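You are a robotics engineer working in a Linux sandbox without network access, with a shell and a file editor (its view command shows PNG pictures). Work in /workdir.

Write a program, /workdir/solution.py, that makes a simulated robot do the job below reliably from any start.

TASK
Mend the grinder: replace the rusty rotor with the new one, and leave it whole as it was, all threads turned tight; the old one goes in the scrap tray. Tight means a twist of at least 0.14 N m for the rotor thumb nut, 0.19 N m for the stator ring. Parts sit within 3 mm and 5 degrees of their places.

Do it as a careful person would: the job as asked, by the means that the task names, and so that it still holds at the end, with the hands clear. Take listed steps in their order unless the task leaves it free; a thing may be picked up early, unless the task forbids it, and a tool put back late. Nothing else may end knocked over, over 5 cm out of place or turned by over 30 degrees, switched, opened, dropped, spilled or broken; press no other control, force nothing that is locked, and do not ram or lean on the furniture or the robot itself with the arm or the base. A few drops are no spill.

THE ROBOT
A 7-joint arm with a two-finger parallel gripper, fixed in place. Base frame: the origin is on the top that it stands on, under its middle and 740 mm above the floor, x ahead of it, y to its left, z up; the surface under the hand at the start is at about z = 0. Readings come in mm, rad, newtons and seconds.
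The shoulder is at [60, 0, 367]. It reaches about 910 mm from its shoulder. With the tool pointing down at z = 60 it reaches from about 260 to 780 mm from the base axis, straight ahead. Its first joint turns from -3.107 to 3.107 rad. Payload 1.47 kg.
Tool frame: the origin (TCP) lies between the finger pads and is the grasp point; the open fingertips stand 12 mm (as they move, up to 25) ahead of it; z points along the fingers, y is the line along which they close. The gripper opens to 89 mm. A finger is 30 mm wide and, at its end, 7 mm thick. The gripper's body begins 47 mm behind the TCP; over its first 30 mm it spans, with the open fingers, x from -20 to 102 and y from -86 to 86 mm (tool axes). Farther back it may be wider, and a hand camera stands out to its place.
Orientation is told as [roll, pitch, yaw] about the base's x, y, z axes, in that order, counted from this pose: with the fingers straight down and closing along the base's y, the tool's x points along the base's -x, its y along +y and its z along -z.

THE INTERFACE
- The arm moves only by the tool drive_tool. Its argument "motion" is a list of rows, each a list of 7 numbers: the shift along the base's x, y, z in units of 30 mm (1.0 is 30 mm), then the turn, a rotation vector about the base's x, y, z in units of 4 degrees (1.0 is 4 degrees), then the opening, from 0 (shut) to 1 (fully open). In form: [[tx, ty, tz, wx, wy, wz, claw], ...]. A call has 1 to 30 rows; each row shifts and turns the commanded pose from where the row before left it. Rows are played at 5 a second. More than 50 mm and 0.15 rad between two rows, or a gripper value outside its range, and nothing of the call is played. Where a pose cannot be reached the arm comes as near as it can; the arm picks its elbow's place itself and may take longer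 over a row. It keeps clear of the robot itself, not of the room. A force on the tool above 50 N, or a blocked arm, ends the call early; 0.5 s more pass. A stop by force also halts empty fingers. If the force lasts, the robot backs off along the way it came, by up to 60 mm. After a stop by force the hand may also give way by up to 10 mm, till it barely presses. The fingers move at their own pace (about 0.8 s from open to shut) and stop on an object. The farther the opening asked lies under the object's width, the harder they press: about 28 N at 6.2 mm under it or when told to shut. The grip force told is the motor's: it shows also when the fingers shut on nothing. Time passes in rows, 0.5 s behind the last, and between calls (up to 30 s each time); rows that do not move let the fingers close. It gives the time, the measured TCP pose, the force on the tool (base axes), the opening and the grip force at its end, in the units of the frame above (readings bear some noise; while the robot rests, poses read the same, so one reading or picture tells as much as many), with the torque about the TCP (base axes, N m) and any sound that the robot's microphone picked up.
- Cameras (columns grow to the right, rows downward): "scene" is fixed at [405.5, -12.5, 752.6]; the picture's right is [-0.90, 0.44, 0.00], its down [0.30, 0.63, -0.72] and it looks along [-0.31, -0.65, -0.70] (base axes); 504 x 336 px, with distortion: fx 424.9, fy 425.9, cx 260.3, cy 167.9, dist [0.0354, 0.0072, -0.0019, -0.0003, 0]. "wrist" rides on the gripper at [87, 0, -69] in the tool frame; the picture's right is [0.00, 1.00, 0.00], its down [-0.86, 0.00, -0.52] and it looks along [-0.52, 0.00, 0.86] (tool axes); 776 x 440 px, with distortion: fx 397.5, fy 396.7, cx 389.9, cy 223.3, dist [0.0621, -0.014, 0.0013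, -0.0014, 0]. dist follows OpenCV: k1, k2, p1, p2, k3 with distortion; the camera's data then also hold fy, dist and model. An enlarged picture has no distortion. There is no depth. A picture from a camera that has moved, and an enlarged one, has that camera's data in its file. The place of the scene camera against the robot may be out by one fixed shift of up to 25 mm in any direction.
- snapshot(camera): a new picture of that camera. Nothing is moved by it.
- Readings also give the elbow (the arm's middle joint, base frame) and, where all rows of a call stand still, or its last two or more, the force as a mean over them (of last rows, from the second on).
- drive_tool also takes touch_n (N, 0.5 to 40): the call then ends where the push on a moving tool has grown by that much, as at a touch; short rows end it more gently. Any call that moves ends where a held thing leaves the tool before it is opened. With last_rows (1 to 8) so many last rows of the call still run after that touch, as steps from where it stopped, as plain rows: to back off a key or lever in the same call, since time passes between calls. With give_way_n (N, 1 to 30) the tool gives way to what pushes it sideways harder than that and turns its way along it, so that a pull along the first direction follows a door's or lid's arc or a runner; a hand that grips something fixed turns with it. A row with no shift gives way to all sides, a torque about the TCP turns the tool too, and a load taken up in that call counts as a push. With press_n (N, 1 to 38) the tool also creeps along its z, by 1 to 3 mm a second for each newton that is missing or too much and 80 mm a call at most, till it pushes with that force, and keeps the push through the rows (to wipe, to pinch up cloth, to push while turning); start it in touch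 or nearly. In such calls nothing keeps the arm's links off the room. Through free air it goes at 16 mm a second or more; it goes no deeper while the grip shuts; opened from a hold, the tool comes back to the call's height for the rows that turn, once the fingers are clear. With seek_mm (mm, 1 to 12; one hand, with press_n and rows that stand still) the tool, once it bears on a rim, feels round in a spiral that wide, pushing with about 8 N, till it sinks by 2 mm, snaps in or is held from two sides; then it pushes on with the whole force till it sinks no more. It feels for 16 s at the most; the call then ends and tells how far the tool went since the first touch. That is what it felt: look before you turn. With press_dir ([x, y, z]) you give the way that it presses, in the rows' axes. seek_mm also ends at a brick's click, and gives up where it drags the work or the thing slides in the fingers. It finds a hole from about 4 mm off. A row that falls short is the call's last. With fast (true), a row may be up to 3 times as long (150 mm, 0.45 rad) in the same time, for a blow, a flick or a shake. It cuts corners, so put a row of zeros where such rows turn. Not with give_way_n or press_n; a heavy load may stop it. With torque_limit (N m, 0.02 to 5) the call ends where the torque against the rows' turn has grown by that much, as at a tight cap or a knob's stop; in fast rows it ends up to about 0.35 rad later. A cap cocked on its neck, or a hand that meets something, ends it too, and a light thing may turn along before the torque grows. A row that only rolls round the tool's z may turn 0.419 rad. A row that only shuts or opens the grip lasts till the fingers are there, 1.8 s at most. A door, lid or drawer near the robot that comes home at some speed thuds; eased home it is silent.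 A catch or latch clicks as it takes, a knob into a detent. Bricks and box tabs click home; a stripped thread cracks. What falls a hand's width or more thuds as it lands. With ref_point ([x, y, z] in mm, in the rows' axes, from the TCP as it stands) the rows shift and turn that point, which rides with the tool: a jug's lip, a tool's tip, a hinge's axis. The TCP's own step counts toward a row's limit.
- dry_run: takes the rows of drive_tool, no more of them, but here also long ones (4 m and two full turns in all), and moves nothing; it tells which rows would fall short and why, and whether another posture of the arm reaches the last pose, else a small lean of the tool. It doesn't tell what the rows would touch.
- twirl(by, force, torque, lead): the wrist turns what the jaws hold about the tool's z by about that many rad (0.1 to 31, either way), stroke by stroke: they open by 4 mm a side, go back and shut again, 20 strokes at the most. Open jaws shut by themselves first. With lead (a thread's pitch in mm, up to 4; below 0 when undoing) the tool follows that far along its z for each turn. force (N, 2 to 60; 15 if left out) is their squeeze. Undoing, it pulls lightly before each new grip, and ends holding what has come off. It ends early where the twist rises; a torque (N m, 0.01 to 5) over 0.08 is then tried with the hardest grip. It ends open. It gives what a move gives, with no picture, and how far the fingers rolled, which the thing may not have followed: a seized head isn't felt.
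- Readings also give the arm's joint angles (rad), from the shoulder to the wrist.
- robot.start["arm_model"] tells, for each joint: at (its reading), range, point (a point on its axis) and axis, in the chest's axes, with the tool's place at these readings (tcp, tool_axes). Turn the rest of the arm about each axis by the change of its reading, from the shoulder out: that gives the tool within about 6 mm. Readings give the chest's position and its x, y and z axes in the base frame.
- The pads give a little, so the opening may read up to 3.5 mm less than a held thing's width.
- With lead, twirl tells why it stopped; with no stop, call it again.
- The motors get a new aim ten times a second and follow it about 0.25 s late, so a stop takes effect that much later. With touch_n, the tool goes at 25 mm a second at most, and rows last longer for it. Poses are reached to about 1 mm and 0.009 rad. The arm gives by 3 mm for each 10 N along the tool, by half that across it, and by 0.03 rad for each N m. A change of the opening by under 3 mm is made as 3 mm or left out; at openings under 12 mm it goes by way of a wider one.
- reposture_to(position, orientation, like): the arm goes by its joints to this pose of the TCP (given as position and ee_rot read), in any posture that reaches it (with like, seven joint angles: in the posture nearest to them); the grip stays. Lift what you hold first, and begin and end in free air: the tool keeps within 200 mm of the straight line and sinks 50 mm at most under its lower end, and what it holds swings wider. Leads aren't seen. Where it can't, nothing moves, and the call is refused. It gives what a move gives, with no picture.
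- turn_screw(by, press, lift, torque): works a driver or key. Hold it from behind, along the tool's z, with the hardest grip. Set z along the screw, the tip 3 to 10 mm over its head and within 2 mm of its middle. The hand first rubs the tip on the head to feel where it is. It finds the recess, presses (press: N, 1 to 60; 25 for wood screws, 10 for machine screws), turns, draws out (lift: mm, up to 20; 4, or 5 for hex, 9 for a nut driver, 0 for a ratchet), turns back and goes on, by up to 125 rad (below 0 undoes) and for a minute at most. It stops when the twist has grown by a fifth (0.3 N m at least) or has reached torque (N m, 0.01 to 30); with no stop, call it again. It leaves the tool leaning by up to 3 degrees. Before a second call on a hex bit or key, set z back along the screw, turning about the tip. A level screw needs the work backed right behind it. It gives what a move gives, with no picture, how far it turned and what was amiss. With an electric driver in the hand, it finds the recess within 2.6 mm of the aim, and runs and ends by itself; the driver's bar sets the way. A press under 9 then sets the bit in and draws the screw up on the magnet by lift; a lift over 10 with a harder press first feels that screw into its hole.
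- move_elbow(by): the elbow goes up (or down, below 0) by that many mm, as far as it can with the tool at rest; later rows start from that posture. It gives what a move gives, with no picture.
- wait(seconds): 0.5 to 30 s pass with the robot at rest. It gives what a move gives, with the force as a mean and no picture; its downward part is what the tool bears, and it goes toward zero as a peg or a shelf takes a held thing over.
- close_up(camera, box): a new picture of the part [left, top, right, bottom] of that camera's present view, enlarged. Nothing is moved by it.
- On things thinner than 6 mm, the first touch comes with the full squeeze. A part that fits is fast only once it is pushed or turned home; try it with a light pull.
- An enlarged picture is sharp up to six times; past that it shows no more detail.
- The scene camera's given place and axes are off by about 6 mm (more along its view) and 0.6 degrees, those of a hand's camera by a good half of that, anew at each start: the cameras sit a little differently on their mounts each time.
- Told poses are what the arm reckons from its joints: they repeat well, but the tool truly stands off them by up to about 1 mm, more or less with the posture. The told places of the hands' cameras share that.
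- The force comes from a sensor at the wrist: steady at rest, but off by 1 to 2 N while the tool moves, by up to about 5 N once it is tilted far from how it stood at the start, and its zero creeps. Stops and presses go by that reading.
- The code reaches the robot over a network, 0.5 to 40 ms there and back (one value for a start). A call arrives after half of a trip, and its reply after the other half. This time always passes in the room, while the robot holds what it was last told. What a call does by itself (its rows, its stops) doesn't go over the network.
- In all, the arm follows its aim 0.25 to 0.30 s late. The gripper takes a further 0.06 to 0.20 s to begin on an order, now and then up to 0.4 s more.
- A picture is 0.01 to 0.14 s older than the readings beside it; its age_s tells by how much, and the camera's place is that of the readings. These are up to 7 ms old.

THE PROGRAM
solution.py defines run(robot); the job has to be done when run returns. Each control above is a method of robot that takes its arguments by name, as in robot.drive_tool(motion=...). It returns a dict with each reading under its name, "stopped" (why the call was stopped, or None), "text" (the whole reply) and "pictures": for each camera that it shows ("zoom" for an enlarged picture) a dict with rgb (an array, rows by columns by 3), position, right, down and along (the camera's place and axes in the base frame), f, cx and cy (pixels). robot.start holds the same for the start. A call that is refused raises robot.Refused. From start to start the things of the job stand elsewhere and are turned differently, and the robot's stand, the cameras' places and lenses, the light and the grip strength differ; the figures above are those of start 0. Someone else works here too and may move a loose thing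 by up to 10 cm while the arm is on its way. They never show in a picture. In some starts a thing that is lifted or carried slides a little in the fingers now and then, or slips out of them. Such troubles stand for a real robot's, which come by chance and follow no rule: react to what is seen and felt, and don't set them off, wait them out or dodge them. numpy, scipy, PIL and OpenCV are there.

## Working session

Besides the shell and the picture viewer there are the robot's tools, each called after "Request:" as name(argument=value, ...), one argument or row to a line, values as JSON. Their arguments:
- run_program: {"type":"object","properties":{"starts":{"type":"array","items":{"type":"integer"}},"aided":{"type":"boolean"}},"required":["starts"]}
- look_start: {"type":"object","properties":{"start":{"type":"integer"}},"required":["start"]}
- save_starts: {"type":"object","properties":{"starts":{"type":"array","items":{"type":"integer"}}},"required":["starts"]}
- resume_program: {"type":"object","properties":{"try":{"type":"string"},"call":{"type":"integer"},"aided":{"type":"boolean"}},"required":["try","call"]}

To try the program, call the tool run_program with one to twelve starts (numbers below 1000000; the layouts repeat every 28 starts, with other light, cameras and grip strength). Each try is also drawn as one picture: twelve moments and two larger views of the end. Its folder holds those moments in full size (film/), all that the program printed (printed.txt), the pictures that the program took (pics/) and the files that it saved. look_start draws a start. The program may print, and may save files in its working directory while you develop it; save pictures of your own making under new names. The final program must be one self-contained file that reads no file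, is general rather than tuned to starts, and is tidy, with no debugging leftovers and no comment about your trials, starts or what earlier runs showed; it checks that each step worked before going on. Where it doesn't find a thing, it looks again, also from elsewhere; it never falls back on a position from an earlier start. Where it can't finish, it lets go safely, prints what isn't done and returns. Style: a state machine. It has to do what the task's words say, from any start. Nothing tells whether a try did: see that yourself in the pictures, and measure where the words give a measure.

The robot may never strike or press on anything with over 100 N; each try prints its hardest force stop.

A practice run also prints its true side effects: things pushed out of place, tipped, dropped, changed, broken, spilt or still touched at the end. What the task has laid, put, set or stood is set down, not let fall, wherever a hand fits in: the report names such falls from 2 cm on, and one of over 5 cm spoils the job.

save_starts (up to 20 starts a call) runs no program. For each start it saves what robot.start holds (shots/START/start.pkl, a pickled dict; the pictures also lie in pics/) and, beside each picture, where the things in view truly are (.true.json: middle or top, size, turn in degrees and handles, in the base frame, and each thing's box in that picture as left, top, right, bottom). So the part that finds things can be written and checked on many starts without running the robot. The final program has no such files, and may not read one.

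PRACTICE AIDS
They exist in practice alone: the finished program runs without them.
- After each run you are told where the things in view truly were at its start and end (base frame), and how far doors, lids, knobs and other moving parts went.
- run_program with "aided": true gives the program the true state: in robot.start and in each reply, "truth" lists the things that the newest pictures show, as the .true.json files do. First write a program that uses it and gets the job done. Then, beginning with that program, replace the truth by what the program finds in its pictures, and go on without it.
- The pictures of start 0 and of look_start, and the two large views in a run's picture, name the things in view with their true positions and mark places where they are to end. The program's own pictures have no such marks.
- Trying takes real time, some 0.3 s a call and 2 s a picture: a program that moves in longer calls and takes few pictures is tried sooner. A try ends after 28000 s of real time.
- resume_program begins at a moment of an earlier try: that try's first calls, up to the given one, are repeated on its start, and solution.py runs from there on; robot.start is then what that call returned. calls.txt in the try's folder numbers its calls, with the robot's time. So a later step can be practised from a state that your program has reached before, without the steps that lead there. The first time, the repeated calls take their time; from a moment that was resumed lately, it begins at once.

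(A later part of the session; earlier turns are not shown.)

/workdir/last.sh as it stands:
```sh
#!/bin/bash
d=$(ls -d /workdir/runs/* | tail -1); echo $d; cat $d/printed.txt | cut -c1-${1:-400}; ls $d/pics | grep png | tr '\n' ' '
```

Request:
resume_program(
  try="005_start0",
  call=34,
  aided=true,
)

```text
start 0: the program ran to its end; ended at 179 s after 136 calls; force stops 0; side effects: wc stator is still touched; picture: runs/013_start0/film.png
truly, at the start (base frame, mm): new rotor middle [171.0, -402.0, 21.0], turned -9.0 degrees; grinder hopper middle [230.0, -525.0, 134.0], turned 90.0 degrees; hopper lid middle [230.0, -525.0, 165.0], turned 90.0 degrees; stator ring middle [230.0, -525.0, 89.0], turned 90.0 degrees; scrap top [205.0, -795.0, 13.0], turned 90.0 degrees; grinder leaflet middle [-176.0, -641.0, 133.0], turned 107.0 degrees
truly, at the end (base frame, mm): new rotor middle [171.0, -402.0, 21.0], turned -9.0 degrees; hopper lid middle [270.0, -320.0, 22.0], turned 90.0 degrees; rotor thumb nut middle [230.0, -525.0, 100.0], turned 90.0 degrees; stator ring middle [230.0, -525.0, 89.0], turned 90.0 degrees; scrap top [205.0, -795.0, 13.0], turned 90.0 degrees; colloid grinder middle [173.0, -532.0, 56.0], turned 90.0 degrees; grinder kit board middle [185.0, -525.0, 5.0], turned 90.0 degrees; scrap tray middle [205.0, -795.0, 22.0], turned 90.0 degrees; grinder leaflet middle [-176.0, -641.0, 133.0], turned 107.0 degrees
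0.03(58.0) 2.24:0.02(58.0) 2.29:-0.05(58.0)
     stator ring [230.0, -525.0] 58.0 z[59.0, 119.0] yaw 129.0 tilt 0
     stator ring [230.0, -525.0] 58.0 z[60.0, 120.0] yaw -174.0 tilt 0
63 rel t 117.0 p [229.7, -525.7, 90.4] [-0.003, 0.0, 1.728] F [-0.7, 0.6, 0.0] T [0.02, -0.38, -0.3] j7 0.572 w 58.0 28.1 stopped in row 17: the torque grew by the amount asked; the commanded pose is now the measured one
samples [-0.24, -0.26, 0.08, 0.29, 0.04, -0.28]
     stator ring [230.0, -525.0] 58.0 z[59.0, 119.0] yaw 97.0 tilt 0
65 rel t 125.4 p [230.0, -525.3, 90.5] [-0.002, -0.004, -3.049] F [-0.7, 3.1, 2.8] T [0.04, -0.09, -0.02] j7 -0.789 w 58.0 27.8 
     stator ring [230.0, -525.0] 58.0 z[59.0, 120.0] yaw -177.0 tilt 0
67 rel t 126.9 p [230.1, -527.4, 89.8] [-0.007, 0.004, 1.815] F [2.0, -5.2, -0.1] T [0.07, -0.15, -0.13] j7 0.496 w 57.2 25.9 stopped in row 5: the torque grew by the amount asked; the commanded pose is now the measured one
samples [-0.02, 0.02, -0.1, -0.11, -0.04, 0.0]
     stator ring [230.0, -525.0] 58.0 z[59.0, 119.0] yaw 112.0 tilt 0
69 rel t 134.4 p [231.8, -524.6, 90.1] [-0.003, 0.003, -2.958] F [3.2, -0.9, 0.3] T [0.24, 0.01, -0.05] j7 -0.873 w 57.2 26.2 
     stator ring [230.0, -525.0] 58.0 z[60.0, 120.0] yaw -161.0 tilt 0
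71 grip68 t 135.4 p [229.8, -525.7, 90.9] [0.0, -0.002, -2.953] F [0.71, -0.14, 0.09] T [-0.02, 0.0, -0.01] j7 -0.878 w 68.0 0.0 
72 twirl t 151.7 p [229.6, -525.1, 89.9] [0.001, 0.002, 2.141] F [-0.03, -0.08, 0.29] T [-0.02, -0.03, -0.01] j7 0.124 w 72.4 0.0 fingers rolled: 1.833 | strokes: 3 | stopped: the twist at the wrist rose to the torque asked for
     stator ring [230.0, -525.0] 58.0 z[59.0, 119.0] yaw 90.0 tilt 0
74 roll t 152.9 p [229.4, -525.2, 90.2] [0.005, 0.002, -3.007] F [0.1, -0.5, -0.3] T [0.07, 0.01, -0.02] j7 -0.892 w 72.8 0.1 
75 grip0 t 154.6 p [229.7, -524.9, 90.0] [0.005, 0.002, -3.014] F [-0.06, -0.15, -0.03] T [0.01, -0.05, -0.03] j7 -0.885 w 57.6 28.0 
-3.08:0.63(58.0) 3.13:0.51(58.0) 3.04:0.39(57.6) 2.95:0.16(56.8) 2.88:0.28(56.0) 2.82:0.81(56.8) 2.73:0.68(57.6) 2.64:0.58(58.0) 2.56:0.44(58.0) 2.48:0.31(57.2) 2.39:0.13(56.4) 2.33:0.86(56.4) 2.25:0.80(57.2) 2.17:0.66(57.6) 2.09:0.52(58.0) 2.00:0.32(57.6) 1.91:0.15(56.8) 1.84:0.19(56.0) 1.78:0.87(56.8) 1.69:0.83(57.6) 1.61:0.65(58.0) 1.52:0.48(58.0) 1.44:0.34(57.6) 1.35:0.13(56.8) 1.30:0.82(56.0) 1.22:0.88(57.2) 1.13:0.69(57.6) 1.05:0.54(58.0) 0.96:0.45(57.6) 0.87:0.18(57.2)
     stator ring [230.0, -525.0] 58.0 z[59.0, 119.0] yaw 90.0 tilt 0
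```

```bash
cd /workdir; ./last.sh 1000 | head -12
```

```text
/workdir/runs/013_start0
samples [0.14, -0.29, -0.03, 0.35, -0.21, -0.14]
1.64:-0.16(58.0) 1.68:-0.18(58.0) 1.74:-0.01(58.0) 1.78:0.06(58.0) 1.84:-0.13(58.0) 1.89:-0.22(58.0) 1.94:-0.16(58.0) 1.99:-0.09(58.0) 2.04:-0.06(58.0) 2.09:-0.05(58.0) 2.14:-0.04(58.0) 2.19:0.03(58.0) 2.24:-0.03(58.0) 2.29:0.03(58.0) 2.34:-0.03(58.0) 2.39:-0.01(58.0) 2.44:0.03(58.0) 2.48:0.00(58.0) 2.54:-0.01(58.0) 2.59:-0.01(58.0)
     stator ring [230.0, -525.0] 58.0 z[59.0, 119.0] yaw 146.0 tilt 0
samples [0.02, -0.04, 0.02, -0.03, -0.02, 0.01]
2.54:-0.04(58.0) 2.49:0.03(58.0) 2.44:-0.04(58.0) 2.39:0.03(58.0) 2.34:0.03(58.0) 2.29:-0.05(58.0) 2.24:-0.04(58.0) 2.19:0.03(58.0) 2.14:0.02(58.0) 2.09:0.03(58.0) 2.04:0.08(58.0) 2.00:0.12(58.0) 1.94:0.17(58.0) 1.89:-0.08(58.0) 1.84:0.23(58.0) 1.80:0.20(58.0) 1.75:0.23(58.0) 1.70:-0.04(58.0) 1.65:0.24(58.0) 1.60:0.52(58.0)
     stator ring [230.0, -525.0] 58.0 z[59.0, 119.0] yaw 90.0 tilt 0
samples [0.1, -0.17, 0.47, -0.09, 0.02, 0.34]
1.63:-0.13(58.0) 1.68:-0.34(58.0) 1.74:-0.13(58.0) 1.78:-0.12(58.0) 1.83:-0.24(58.0) 1.89:0.07(58.0) 1.94:-0.10(58.0) 1.99:-0.10(58.0) 2.04:-0.10(58.0) 2.09:0.04(58.0) 2.14:0.00(58.0) 2.19:-0.03(58.0) 2.24:0.02(58.0) 2.29:-0.05(58.0)
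     stator ring [230.0, -525.0] 58.0 z[59.0, 119.0] yaw 129.0 tilt 0
     stator ring [230.0, -525.0] 58.0 z[60.0, 120.0] yaw -174.0 tilt 0
63 rel t 117.0 p [229.7, -525.7, 90.4] [-0.003, 0.0, 1.728] F [-0.7, 0.6, 0.0] T [0.02, -0.38, -0.3] j7 0.572 w 58.0 28.1 stopped in row 17: the torque grew by the amount asked; the commanded pose is now the measured one
```

```bash
cd /workdir; cat > dev/vis0.py <<'E'
import numpy as np, cv2, json
from scipy.spatial.transform import Rotation as Rot
def load(path):
    d=json.load(open(path.replace('.png','.json'))); d['rgb']=cv2.imread(path)[:,:,::-1].copy(); return d
class View:
    def __init__(s,pic,fix=np.zeros(6)):
        s.rgb=pic['rgb']; R=np.array([pic['right'],pic['down'],pic['along']],float).T
        s.C=np.array(pic['position'],float)+R@fix[:3]; s.R=R@Rot.from_rotvec(fix[3:]).as_matrix()
        s.K=np.array([[pic['f'],0,pic['cx']],[0,pic.get('fy',pic['f']),pic['cy']],[0,0,1.]]); s.D=np.array(pic.get('dist',[0]*5),float)
    def px(s,P):
        q=(np.asarray(P,float)-s.C)@s.R; x=q[...,0]/q[...,2]; y=q[...,1]/q[...,2]; r2=x*x+y*y; k1,k2,p1,p2,k3=s.D
        g=1+k1*r2+k2*r2*r2+k3*r2**3
        return np.stack([s.K[0,0]*(x*g+2*p1*x*y+p2*(r2+2*x*x))+s.K[0,2],s.K[1,1]*(y*g+p1*(r2+2*y*y)+2*p2*x*y)+s.K[1,2]],-1)
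    def sample(s,P):
        uv=s.px(P).astype(np.float32); return cv2.remap(s.rgb,uv[...,0],uv[...,1],cv2.INTER_CUBIC)
    def ortho(s,c,z,half,res):
        g=np.arange(-half,half+1e-6,res); X,Y=np.meshgrid(g,g,indexing='ij')
        return s.sample(np.stack([c[0]+X,c[1]+Y,0*X+z],-1))
E
python3 - <<'E'
import sys; sys.path.insert(0,'/workdir/dev')
from vis0 import *
G=(230,-525)
L=[('003_start0/pics/011',G,160),('003_start0/pics/011',(171,-402),33),('005_start0/pics/019',G,159),('005_start0/pics/039',G,119),('010_start0/pics/092',G,107),('010_start0/pics/173',G,93),('010_start0/pics/178',G,59),('011_start0/pics/192',(171,-402),33)]
ims=[]
for p,c,z in L:
    v=View(load(f'/workdir/runs/{p}_wrist.png')); h=48
    o=v.ortho(c,z,h,0.2)[:,:,::-1].copy()
    for k in range(-40,41,10):
        q=int((k+h)/0.2); cv2.line(o,(q,0),(q,12),(0,255,255),1); cv2.line(o,(0,q),(12,q),(0,255,255),1)
    cv2.drawMarker(o,(240,240),(0,0,255),0,10); ims.append(o)
cv2.imwrite('/tmp/a.png',np.vstack([np.hstack(ims[:4]),np.hstack(ims[4:])]))
E
```

```text
(no output)
```

View /tmp/a.png

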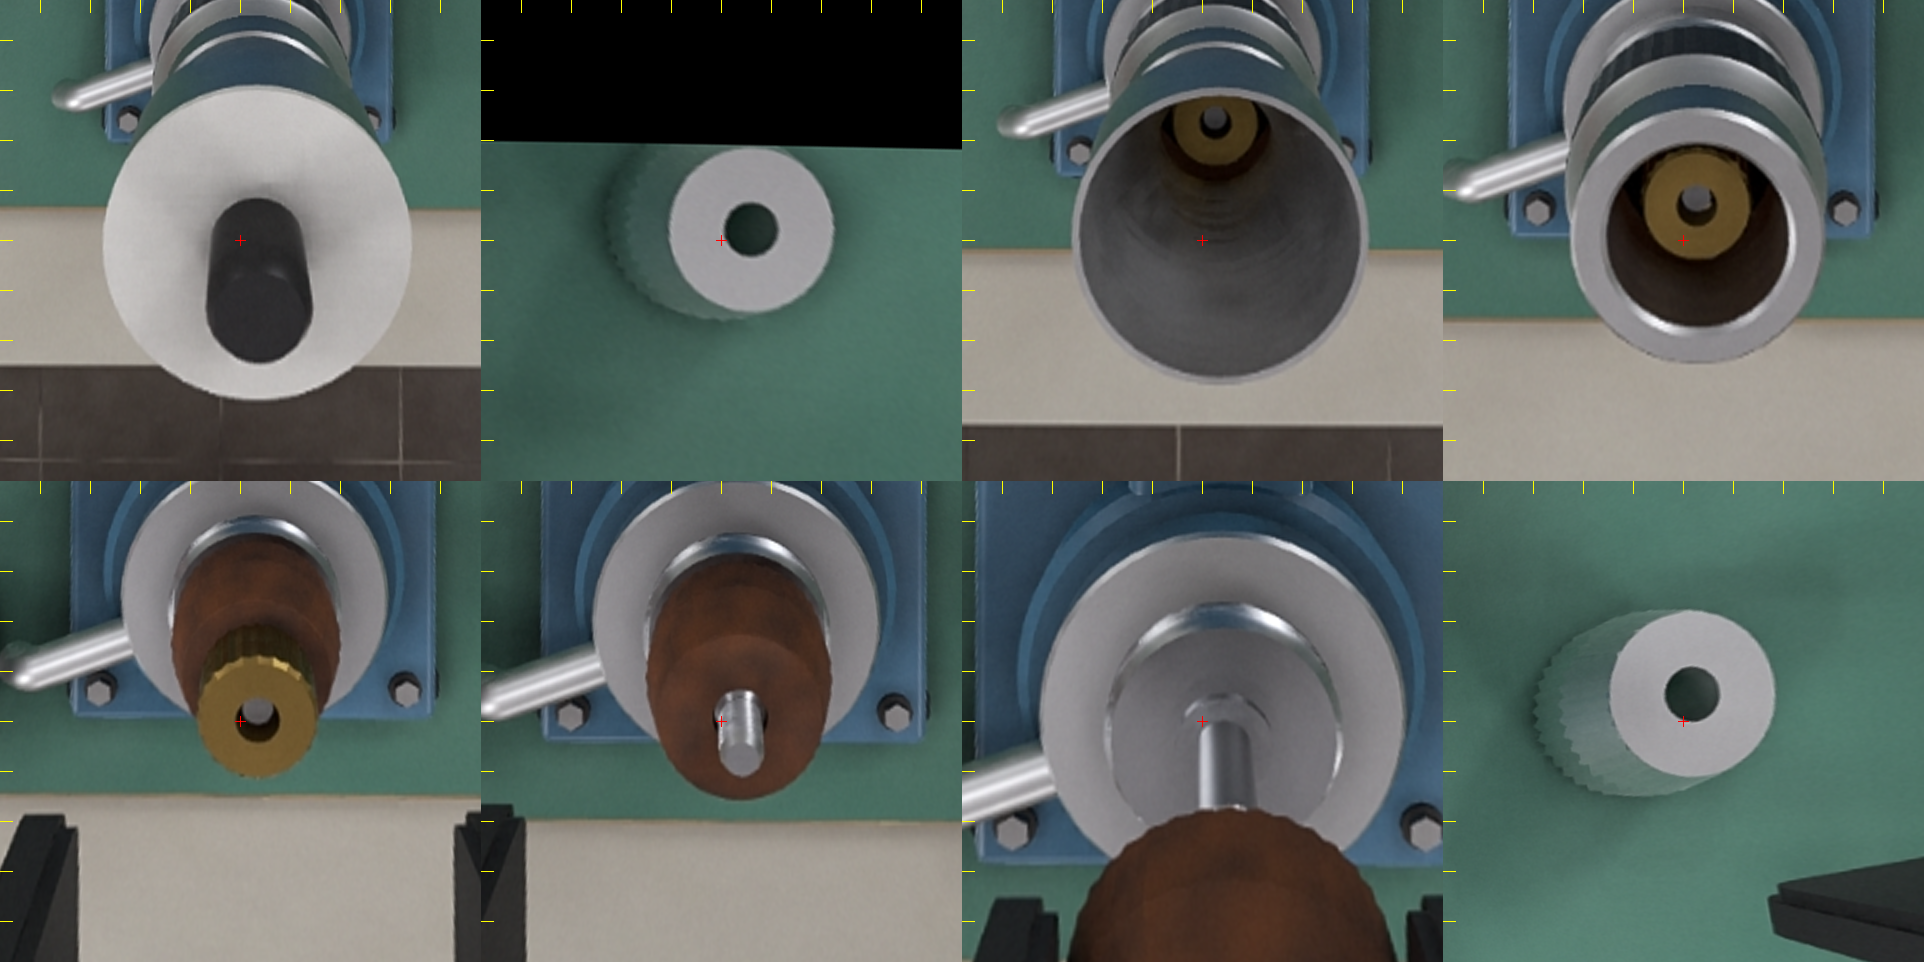

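```bash
cd /workdir; cat > dev/arm1.py <<'E'
import numpy as np, cv2
from scipy.spatial.transform import Rotation
FULL=88.8
def unit(a): return np.array([np.cos(a),np.sin(a)])
def attitude(yaw,lean=0.): return Rotation.from_euler('xyz',[0,lean,yaw])
class Arm:
    def __init__(s,robot):
        s.robot=robot; s.now=robot.start; s.sh=np.array([60.,0]); s.claw=s.now['grip_width']/FULL; s.lean=0.
        s.yaw=s.bearing(s.now['position'])+np.pi-s.now['joint angles'][6]; s.sync()
    def bearing(s,p): return np.arctan2(p[1]-s.sh[1],p[0]-s.sh[0])
    def radius(s,p): return np.hypot(p[1]-s.sh[1],p[0]-s.sh[0])
    def yaw_for(s,p,roll): return s.bearing(p)+np.pi-roll
    @property
    def pos(s): return np.array(s.now['position'],float)
    def sync(s):
        s.aim=s.pos; s.rot=Rotation.from_euler('xyz',s.now['ee_rot'])
        s.yaw+=(s.now['ee_rot'][2]-s.yaw+np.pi)%(2*np.pi)-np.pi
    def play(s,poses,**o):
        for i in range(0,len(poses),30):
            rows=[]; p0=s.aim
            for p,yaw,lean in poses[i:i+30]:
                R=attitude(yaw,lean)
                rows.append([*((p-s.aim)/30),*((R*s.rot.inv()).as_rotvec()/np.radians(4)),s.claw])
                s.aim,s.rot,s.yaw,s.lean=np.array(p,float),R,yaw,lean
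            s.now=s.robot.drive_tool(motion=rows,**o)
            if s.now['stopped'] or 'out of reach' in s.now['text']:
                if "row's line" in s.now['text']:
                    u=(s.aim-p0)/np.linalg.norm(s.aim-p0); s.aim=p0+u*((s.pos-p0)@u)
                else: s.sync()
                return False
        return True
    def move(s,p,yaw=None,lean=None,step=40,rate=0.13,rest=0,**o):
        p=np.array(p,float); yaw=s.yaw if yaw is None else yaw; lean=s.lean if lean is None else lean
        n=int(max(1,np.ceil(np.linalg.norm(p-s.aim)/step),np.ceil(np.hypot(yaw-s.yaw,lean-s.lean)/rate)))
        T=[*np.arange(1,n+1)/n]+[1]*rest
        return s.play([(s.aim+(p-s.aim)*t,s.yaw+(yaw-s.yaw)*t,s.lean+(lean-s.lean)*t) for t in T],**o)
    def swing(s,p,yaw):
        a=np.array([s.radius(s.aim),s.bearing(s.aim),s.aim[2],s.yaw]); b=np.array([s.radius(p),s.bearing(p),p[2],yaw]); d=b-a
        n=int(max(1,np.ceil(np.linalg.norm([d[0],d[1]*max(a[0],b[0]),d[2]])/45),np.ceil(abs(d[3])/0.13)))
        Q=[a+d*t for t in np.arange(1,n+1)/n]
        return s.play([(np.array([*(s.sh+q[0]*unit(q[1])),q[2]]),q[3],0.) for q in Q])
    def grip(s,w):
        s.claw=w/FULL; return s.move(s.aim)
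E
cat > dev/log.py <<'E'
STD=('t','position','ee_rot','force','ft_torque','grip_width','grip_force','joint angles','elbow',"joints allow a turn about the tool's z of",'chest position','chest axes','mean force')
class Log:
    def __init__(s,robot): s._r=robot; s.start=robot.start; s.Refused=robot.Refused; s.n=0; s.T={}; s.note(robot.start); s.last=robot.start
    def note(s,r):
        for t in r.get('truth',[]): s.T[t['name']]=t
    def __getattr__(s,name):
        def f(**kw):
            r=getattr(s._r,name)(**kw); s.n+=1; old=dict(s.T); s.note(r)
            if 'position' in r:
                s.last=r
                extra=' | '.join(l for l in r['text'].split('\n') if l.split(':')[0] not in STD).replace("; the commanded pose now lies on the row's line, as far along as the tool got",'').replace('the force on the tool changed by as much as was asked','touch').replace('; the commanded pose is now the measured one',';M')
                print('#%d %s%s t%.0f'%(s.n,name[:5],len(kw.get('motion',[])) or '',r['t']),r['position'],r['ee_rot'],'F',r.get('mean force',r['force']),'Tz',r['ft_torque'][2],'j7 %.1f'%r['joint angles'][6],'w',r['grip_width'],round(r['grip_force']),extra)
            else: print('#%d %s'%(s.n,name),kw.get('camera',''),r['text'][:90] if name=='dry_run' else '')
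            for k,t in s.T.items():
                if 'centre' in t and k in old and (t['centre'],t['tilt'])!=(old[k]['centre'],old[k]['tilt']):
                    print('      ~',k,t['centre'],'tilt',t['tilt'],'yaw',t['yaw'],'rel',np.round(np.array(t['centre'])-s.last['position'],1).tolist())
            return r
        return f
E
cat dev/arm1.py dev/log.py > solution.py; cat >> solution.py <<'E'
def run(robot):
    robot=Log(robot); a=Arm(robot); T=robot.T
    G=np.array(T['hopper lid']['centre'][:2]); yw=np.radians(T['hopper lid']['yaw']); U,V=unit(yw),unit(yw+np.pi/2)
    def snap(): return robot.snapshot(camera='wrist')
    a.move([*a.aim[:2],max(a.aim[2],350)])
    for roll,z,fw,sd in [(2.4,340,0,0),(0.8,215,0,0),(-0.8,290,35,50),(-2.4,215,0,0),(0,240,30,-50)]:
        yaw=a.yaw_for(G,roll); p=G+fw*unit(yaw)+sd*unit(yaw+np.pi/2)
        if a.radius(p)>680: p=G
        a.swing([*p,z],yaw); a.move(a.aim); snap()
    def carry(name,zg,w,dest,zd,high):
        p=np.array(T[name]['centre'][:2]); a.claw=w/FULL
        a.move([*a.aim[:2],max(a.aim[2],220)])
        a.swing([*p,220],a.yaw_for(p,0)); a.move([*p,zg+95],rest=1); snap()
        p=np.array(T[name]['centre'][:2])
        if not a.move([*p,zg+25]) or not a.move([*p,zg],step=10,touch_n=5): return False
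        a.grip(0); snap()
        ok=a.move([*p,zg+30],step=8) and a.move([*p,high]) and a.move([*dest,high],a.yaw_for(dest,0)) and a.move([*dest,zd+25],rest=1)
        snap()
        if not ok or a.now['grip_width']<5:
            robot.wait(seconds=2); a.move([*a.aim[:2],max(a.aim[2],230)]); snap(); robot.snapshot(camera='scene'); return False
        a.move([*dest,zd-5],step=2,touch_n=3); a.grip(w); a.move([*dest,zd+95]); return True
    spots=[G+U*u+V*v for u,v in [(-150,-45),(-150,100),(140,-45),(140,60),(230,-45),(230,60),(-150,30)]]
    N=np.array(T['new rotor']['centre'][:2]) if 'new rotor' in T else G
    spots=[p for p in spots if 320<a.radius(p)<690 and np.linalg.norm(p-N)>110]
    spots=[spots[0]]+[p for p in spots[1:] if np.linalg.norm(p-spots[0])>110]
    print(spots)
    carry('hopper lid',188,40,spots[0],45,215) and len(spots)>1 and carry('grinder hopper',158,80,spots[1],58,190) and carry('grinder hopper',58,80,G,158,190) and carry('hopper lid',45,40,G,188,215)
    N=np.array(T['new rotor']['centre'][:2])
    if a.radius(N)<690:
        a.move([*a.aim[:2],230]); a.swing([*N,230],a.yaw_for(N,0)); a.move([*N,140],rest=1); snap()
E
```

```text
(no output)
```

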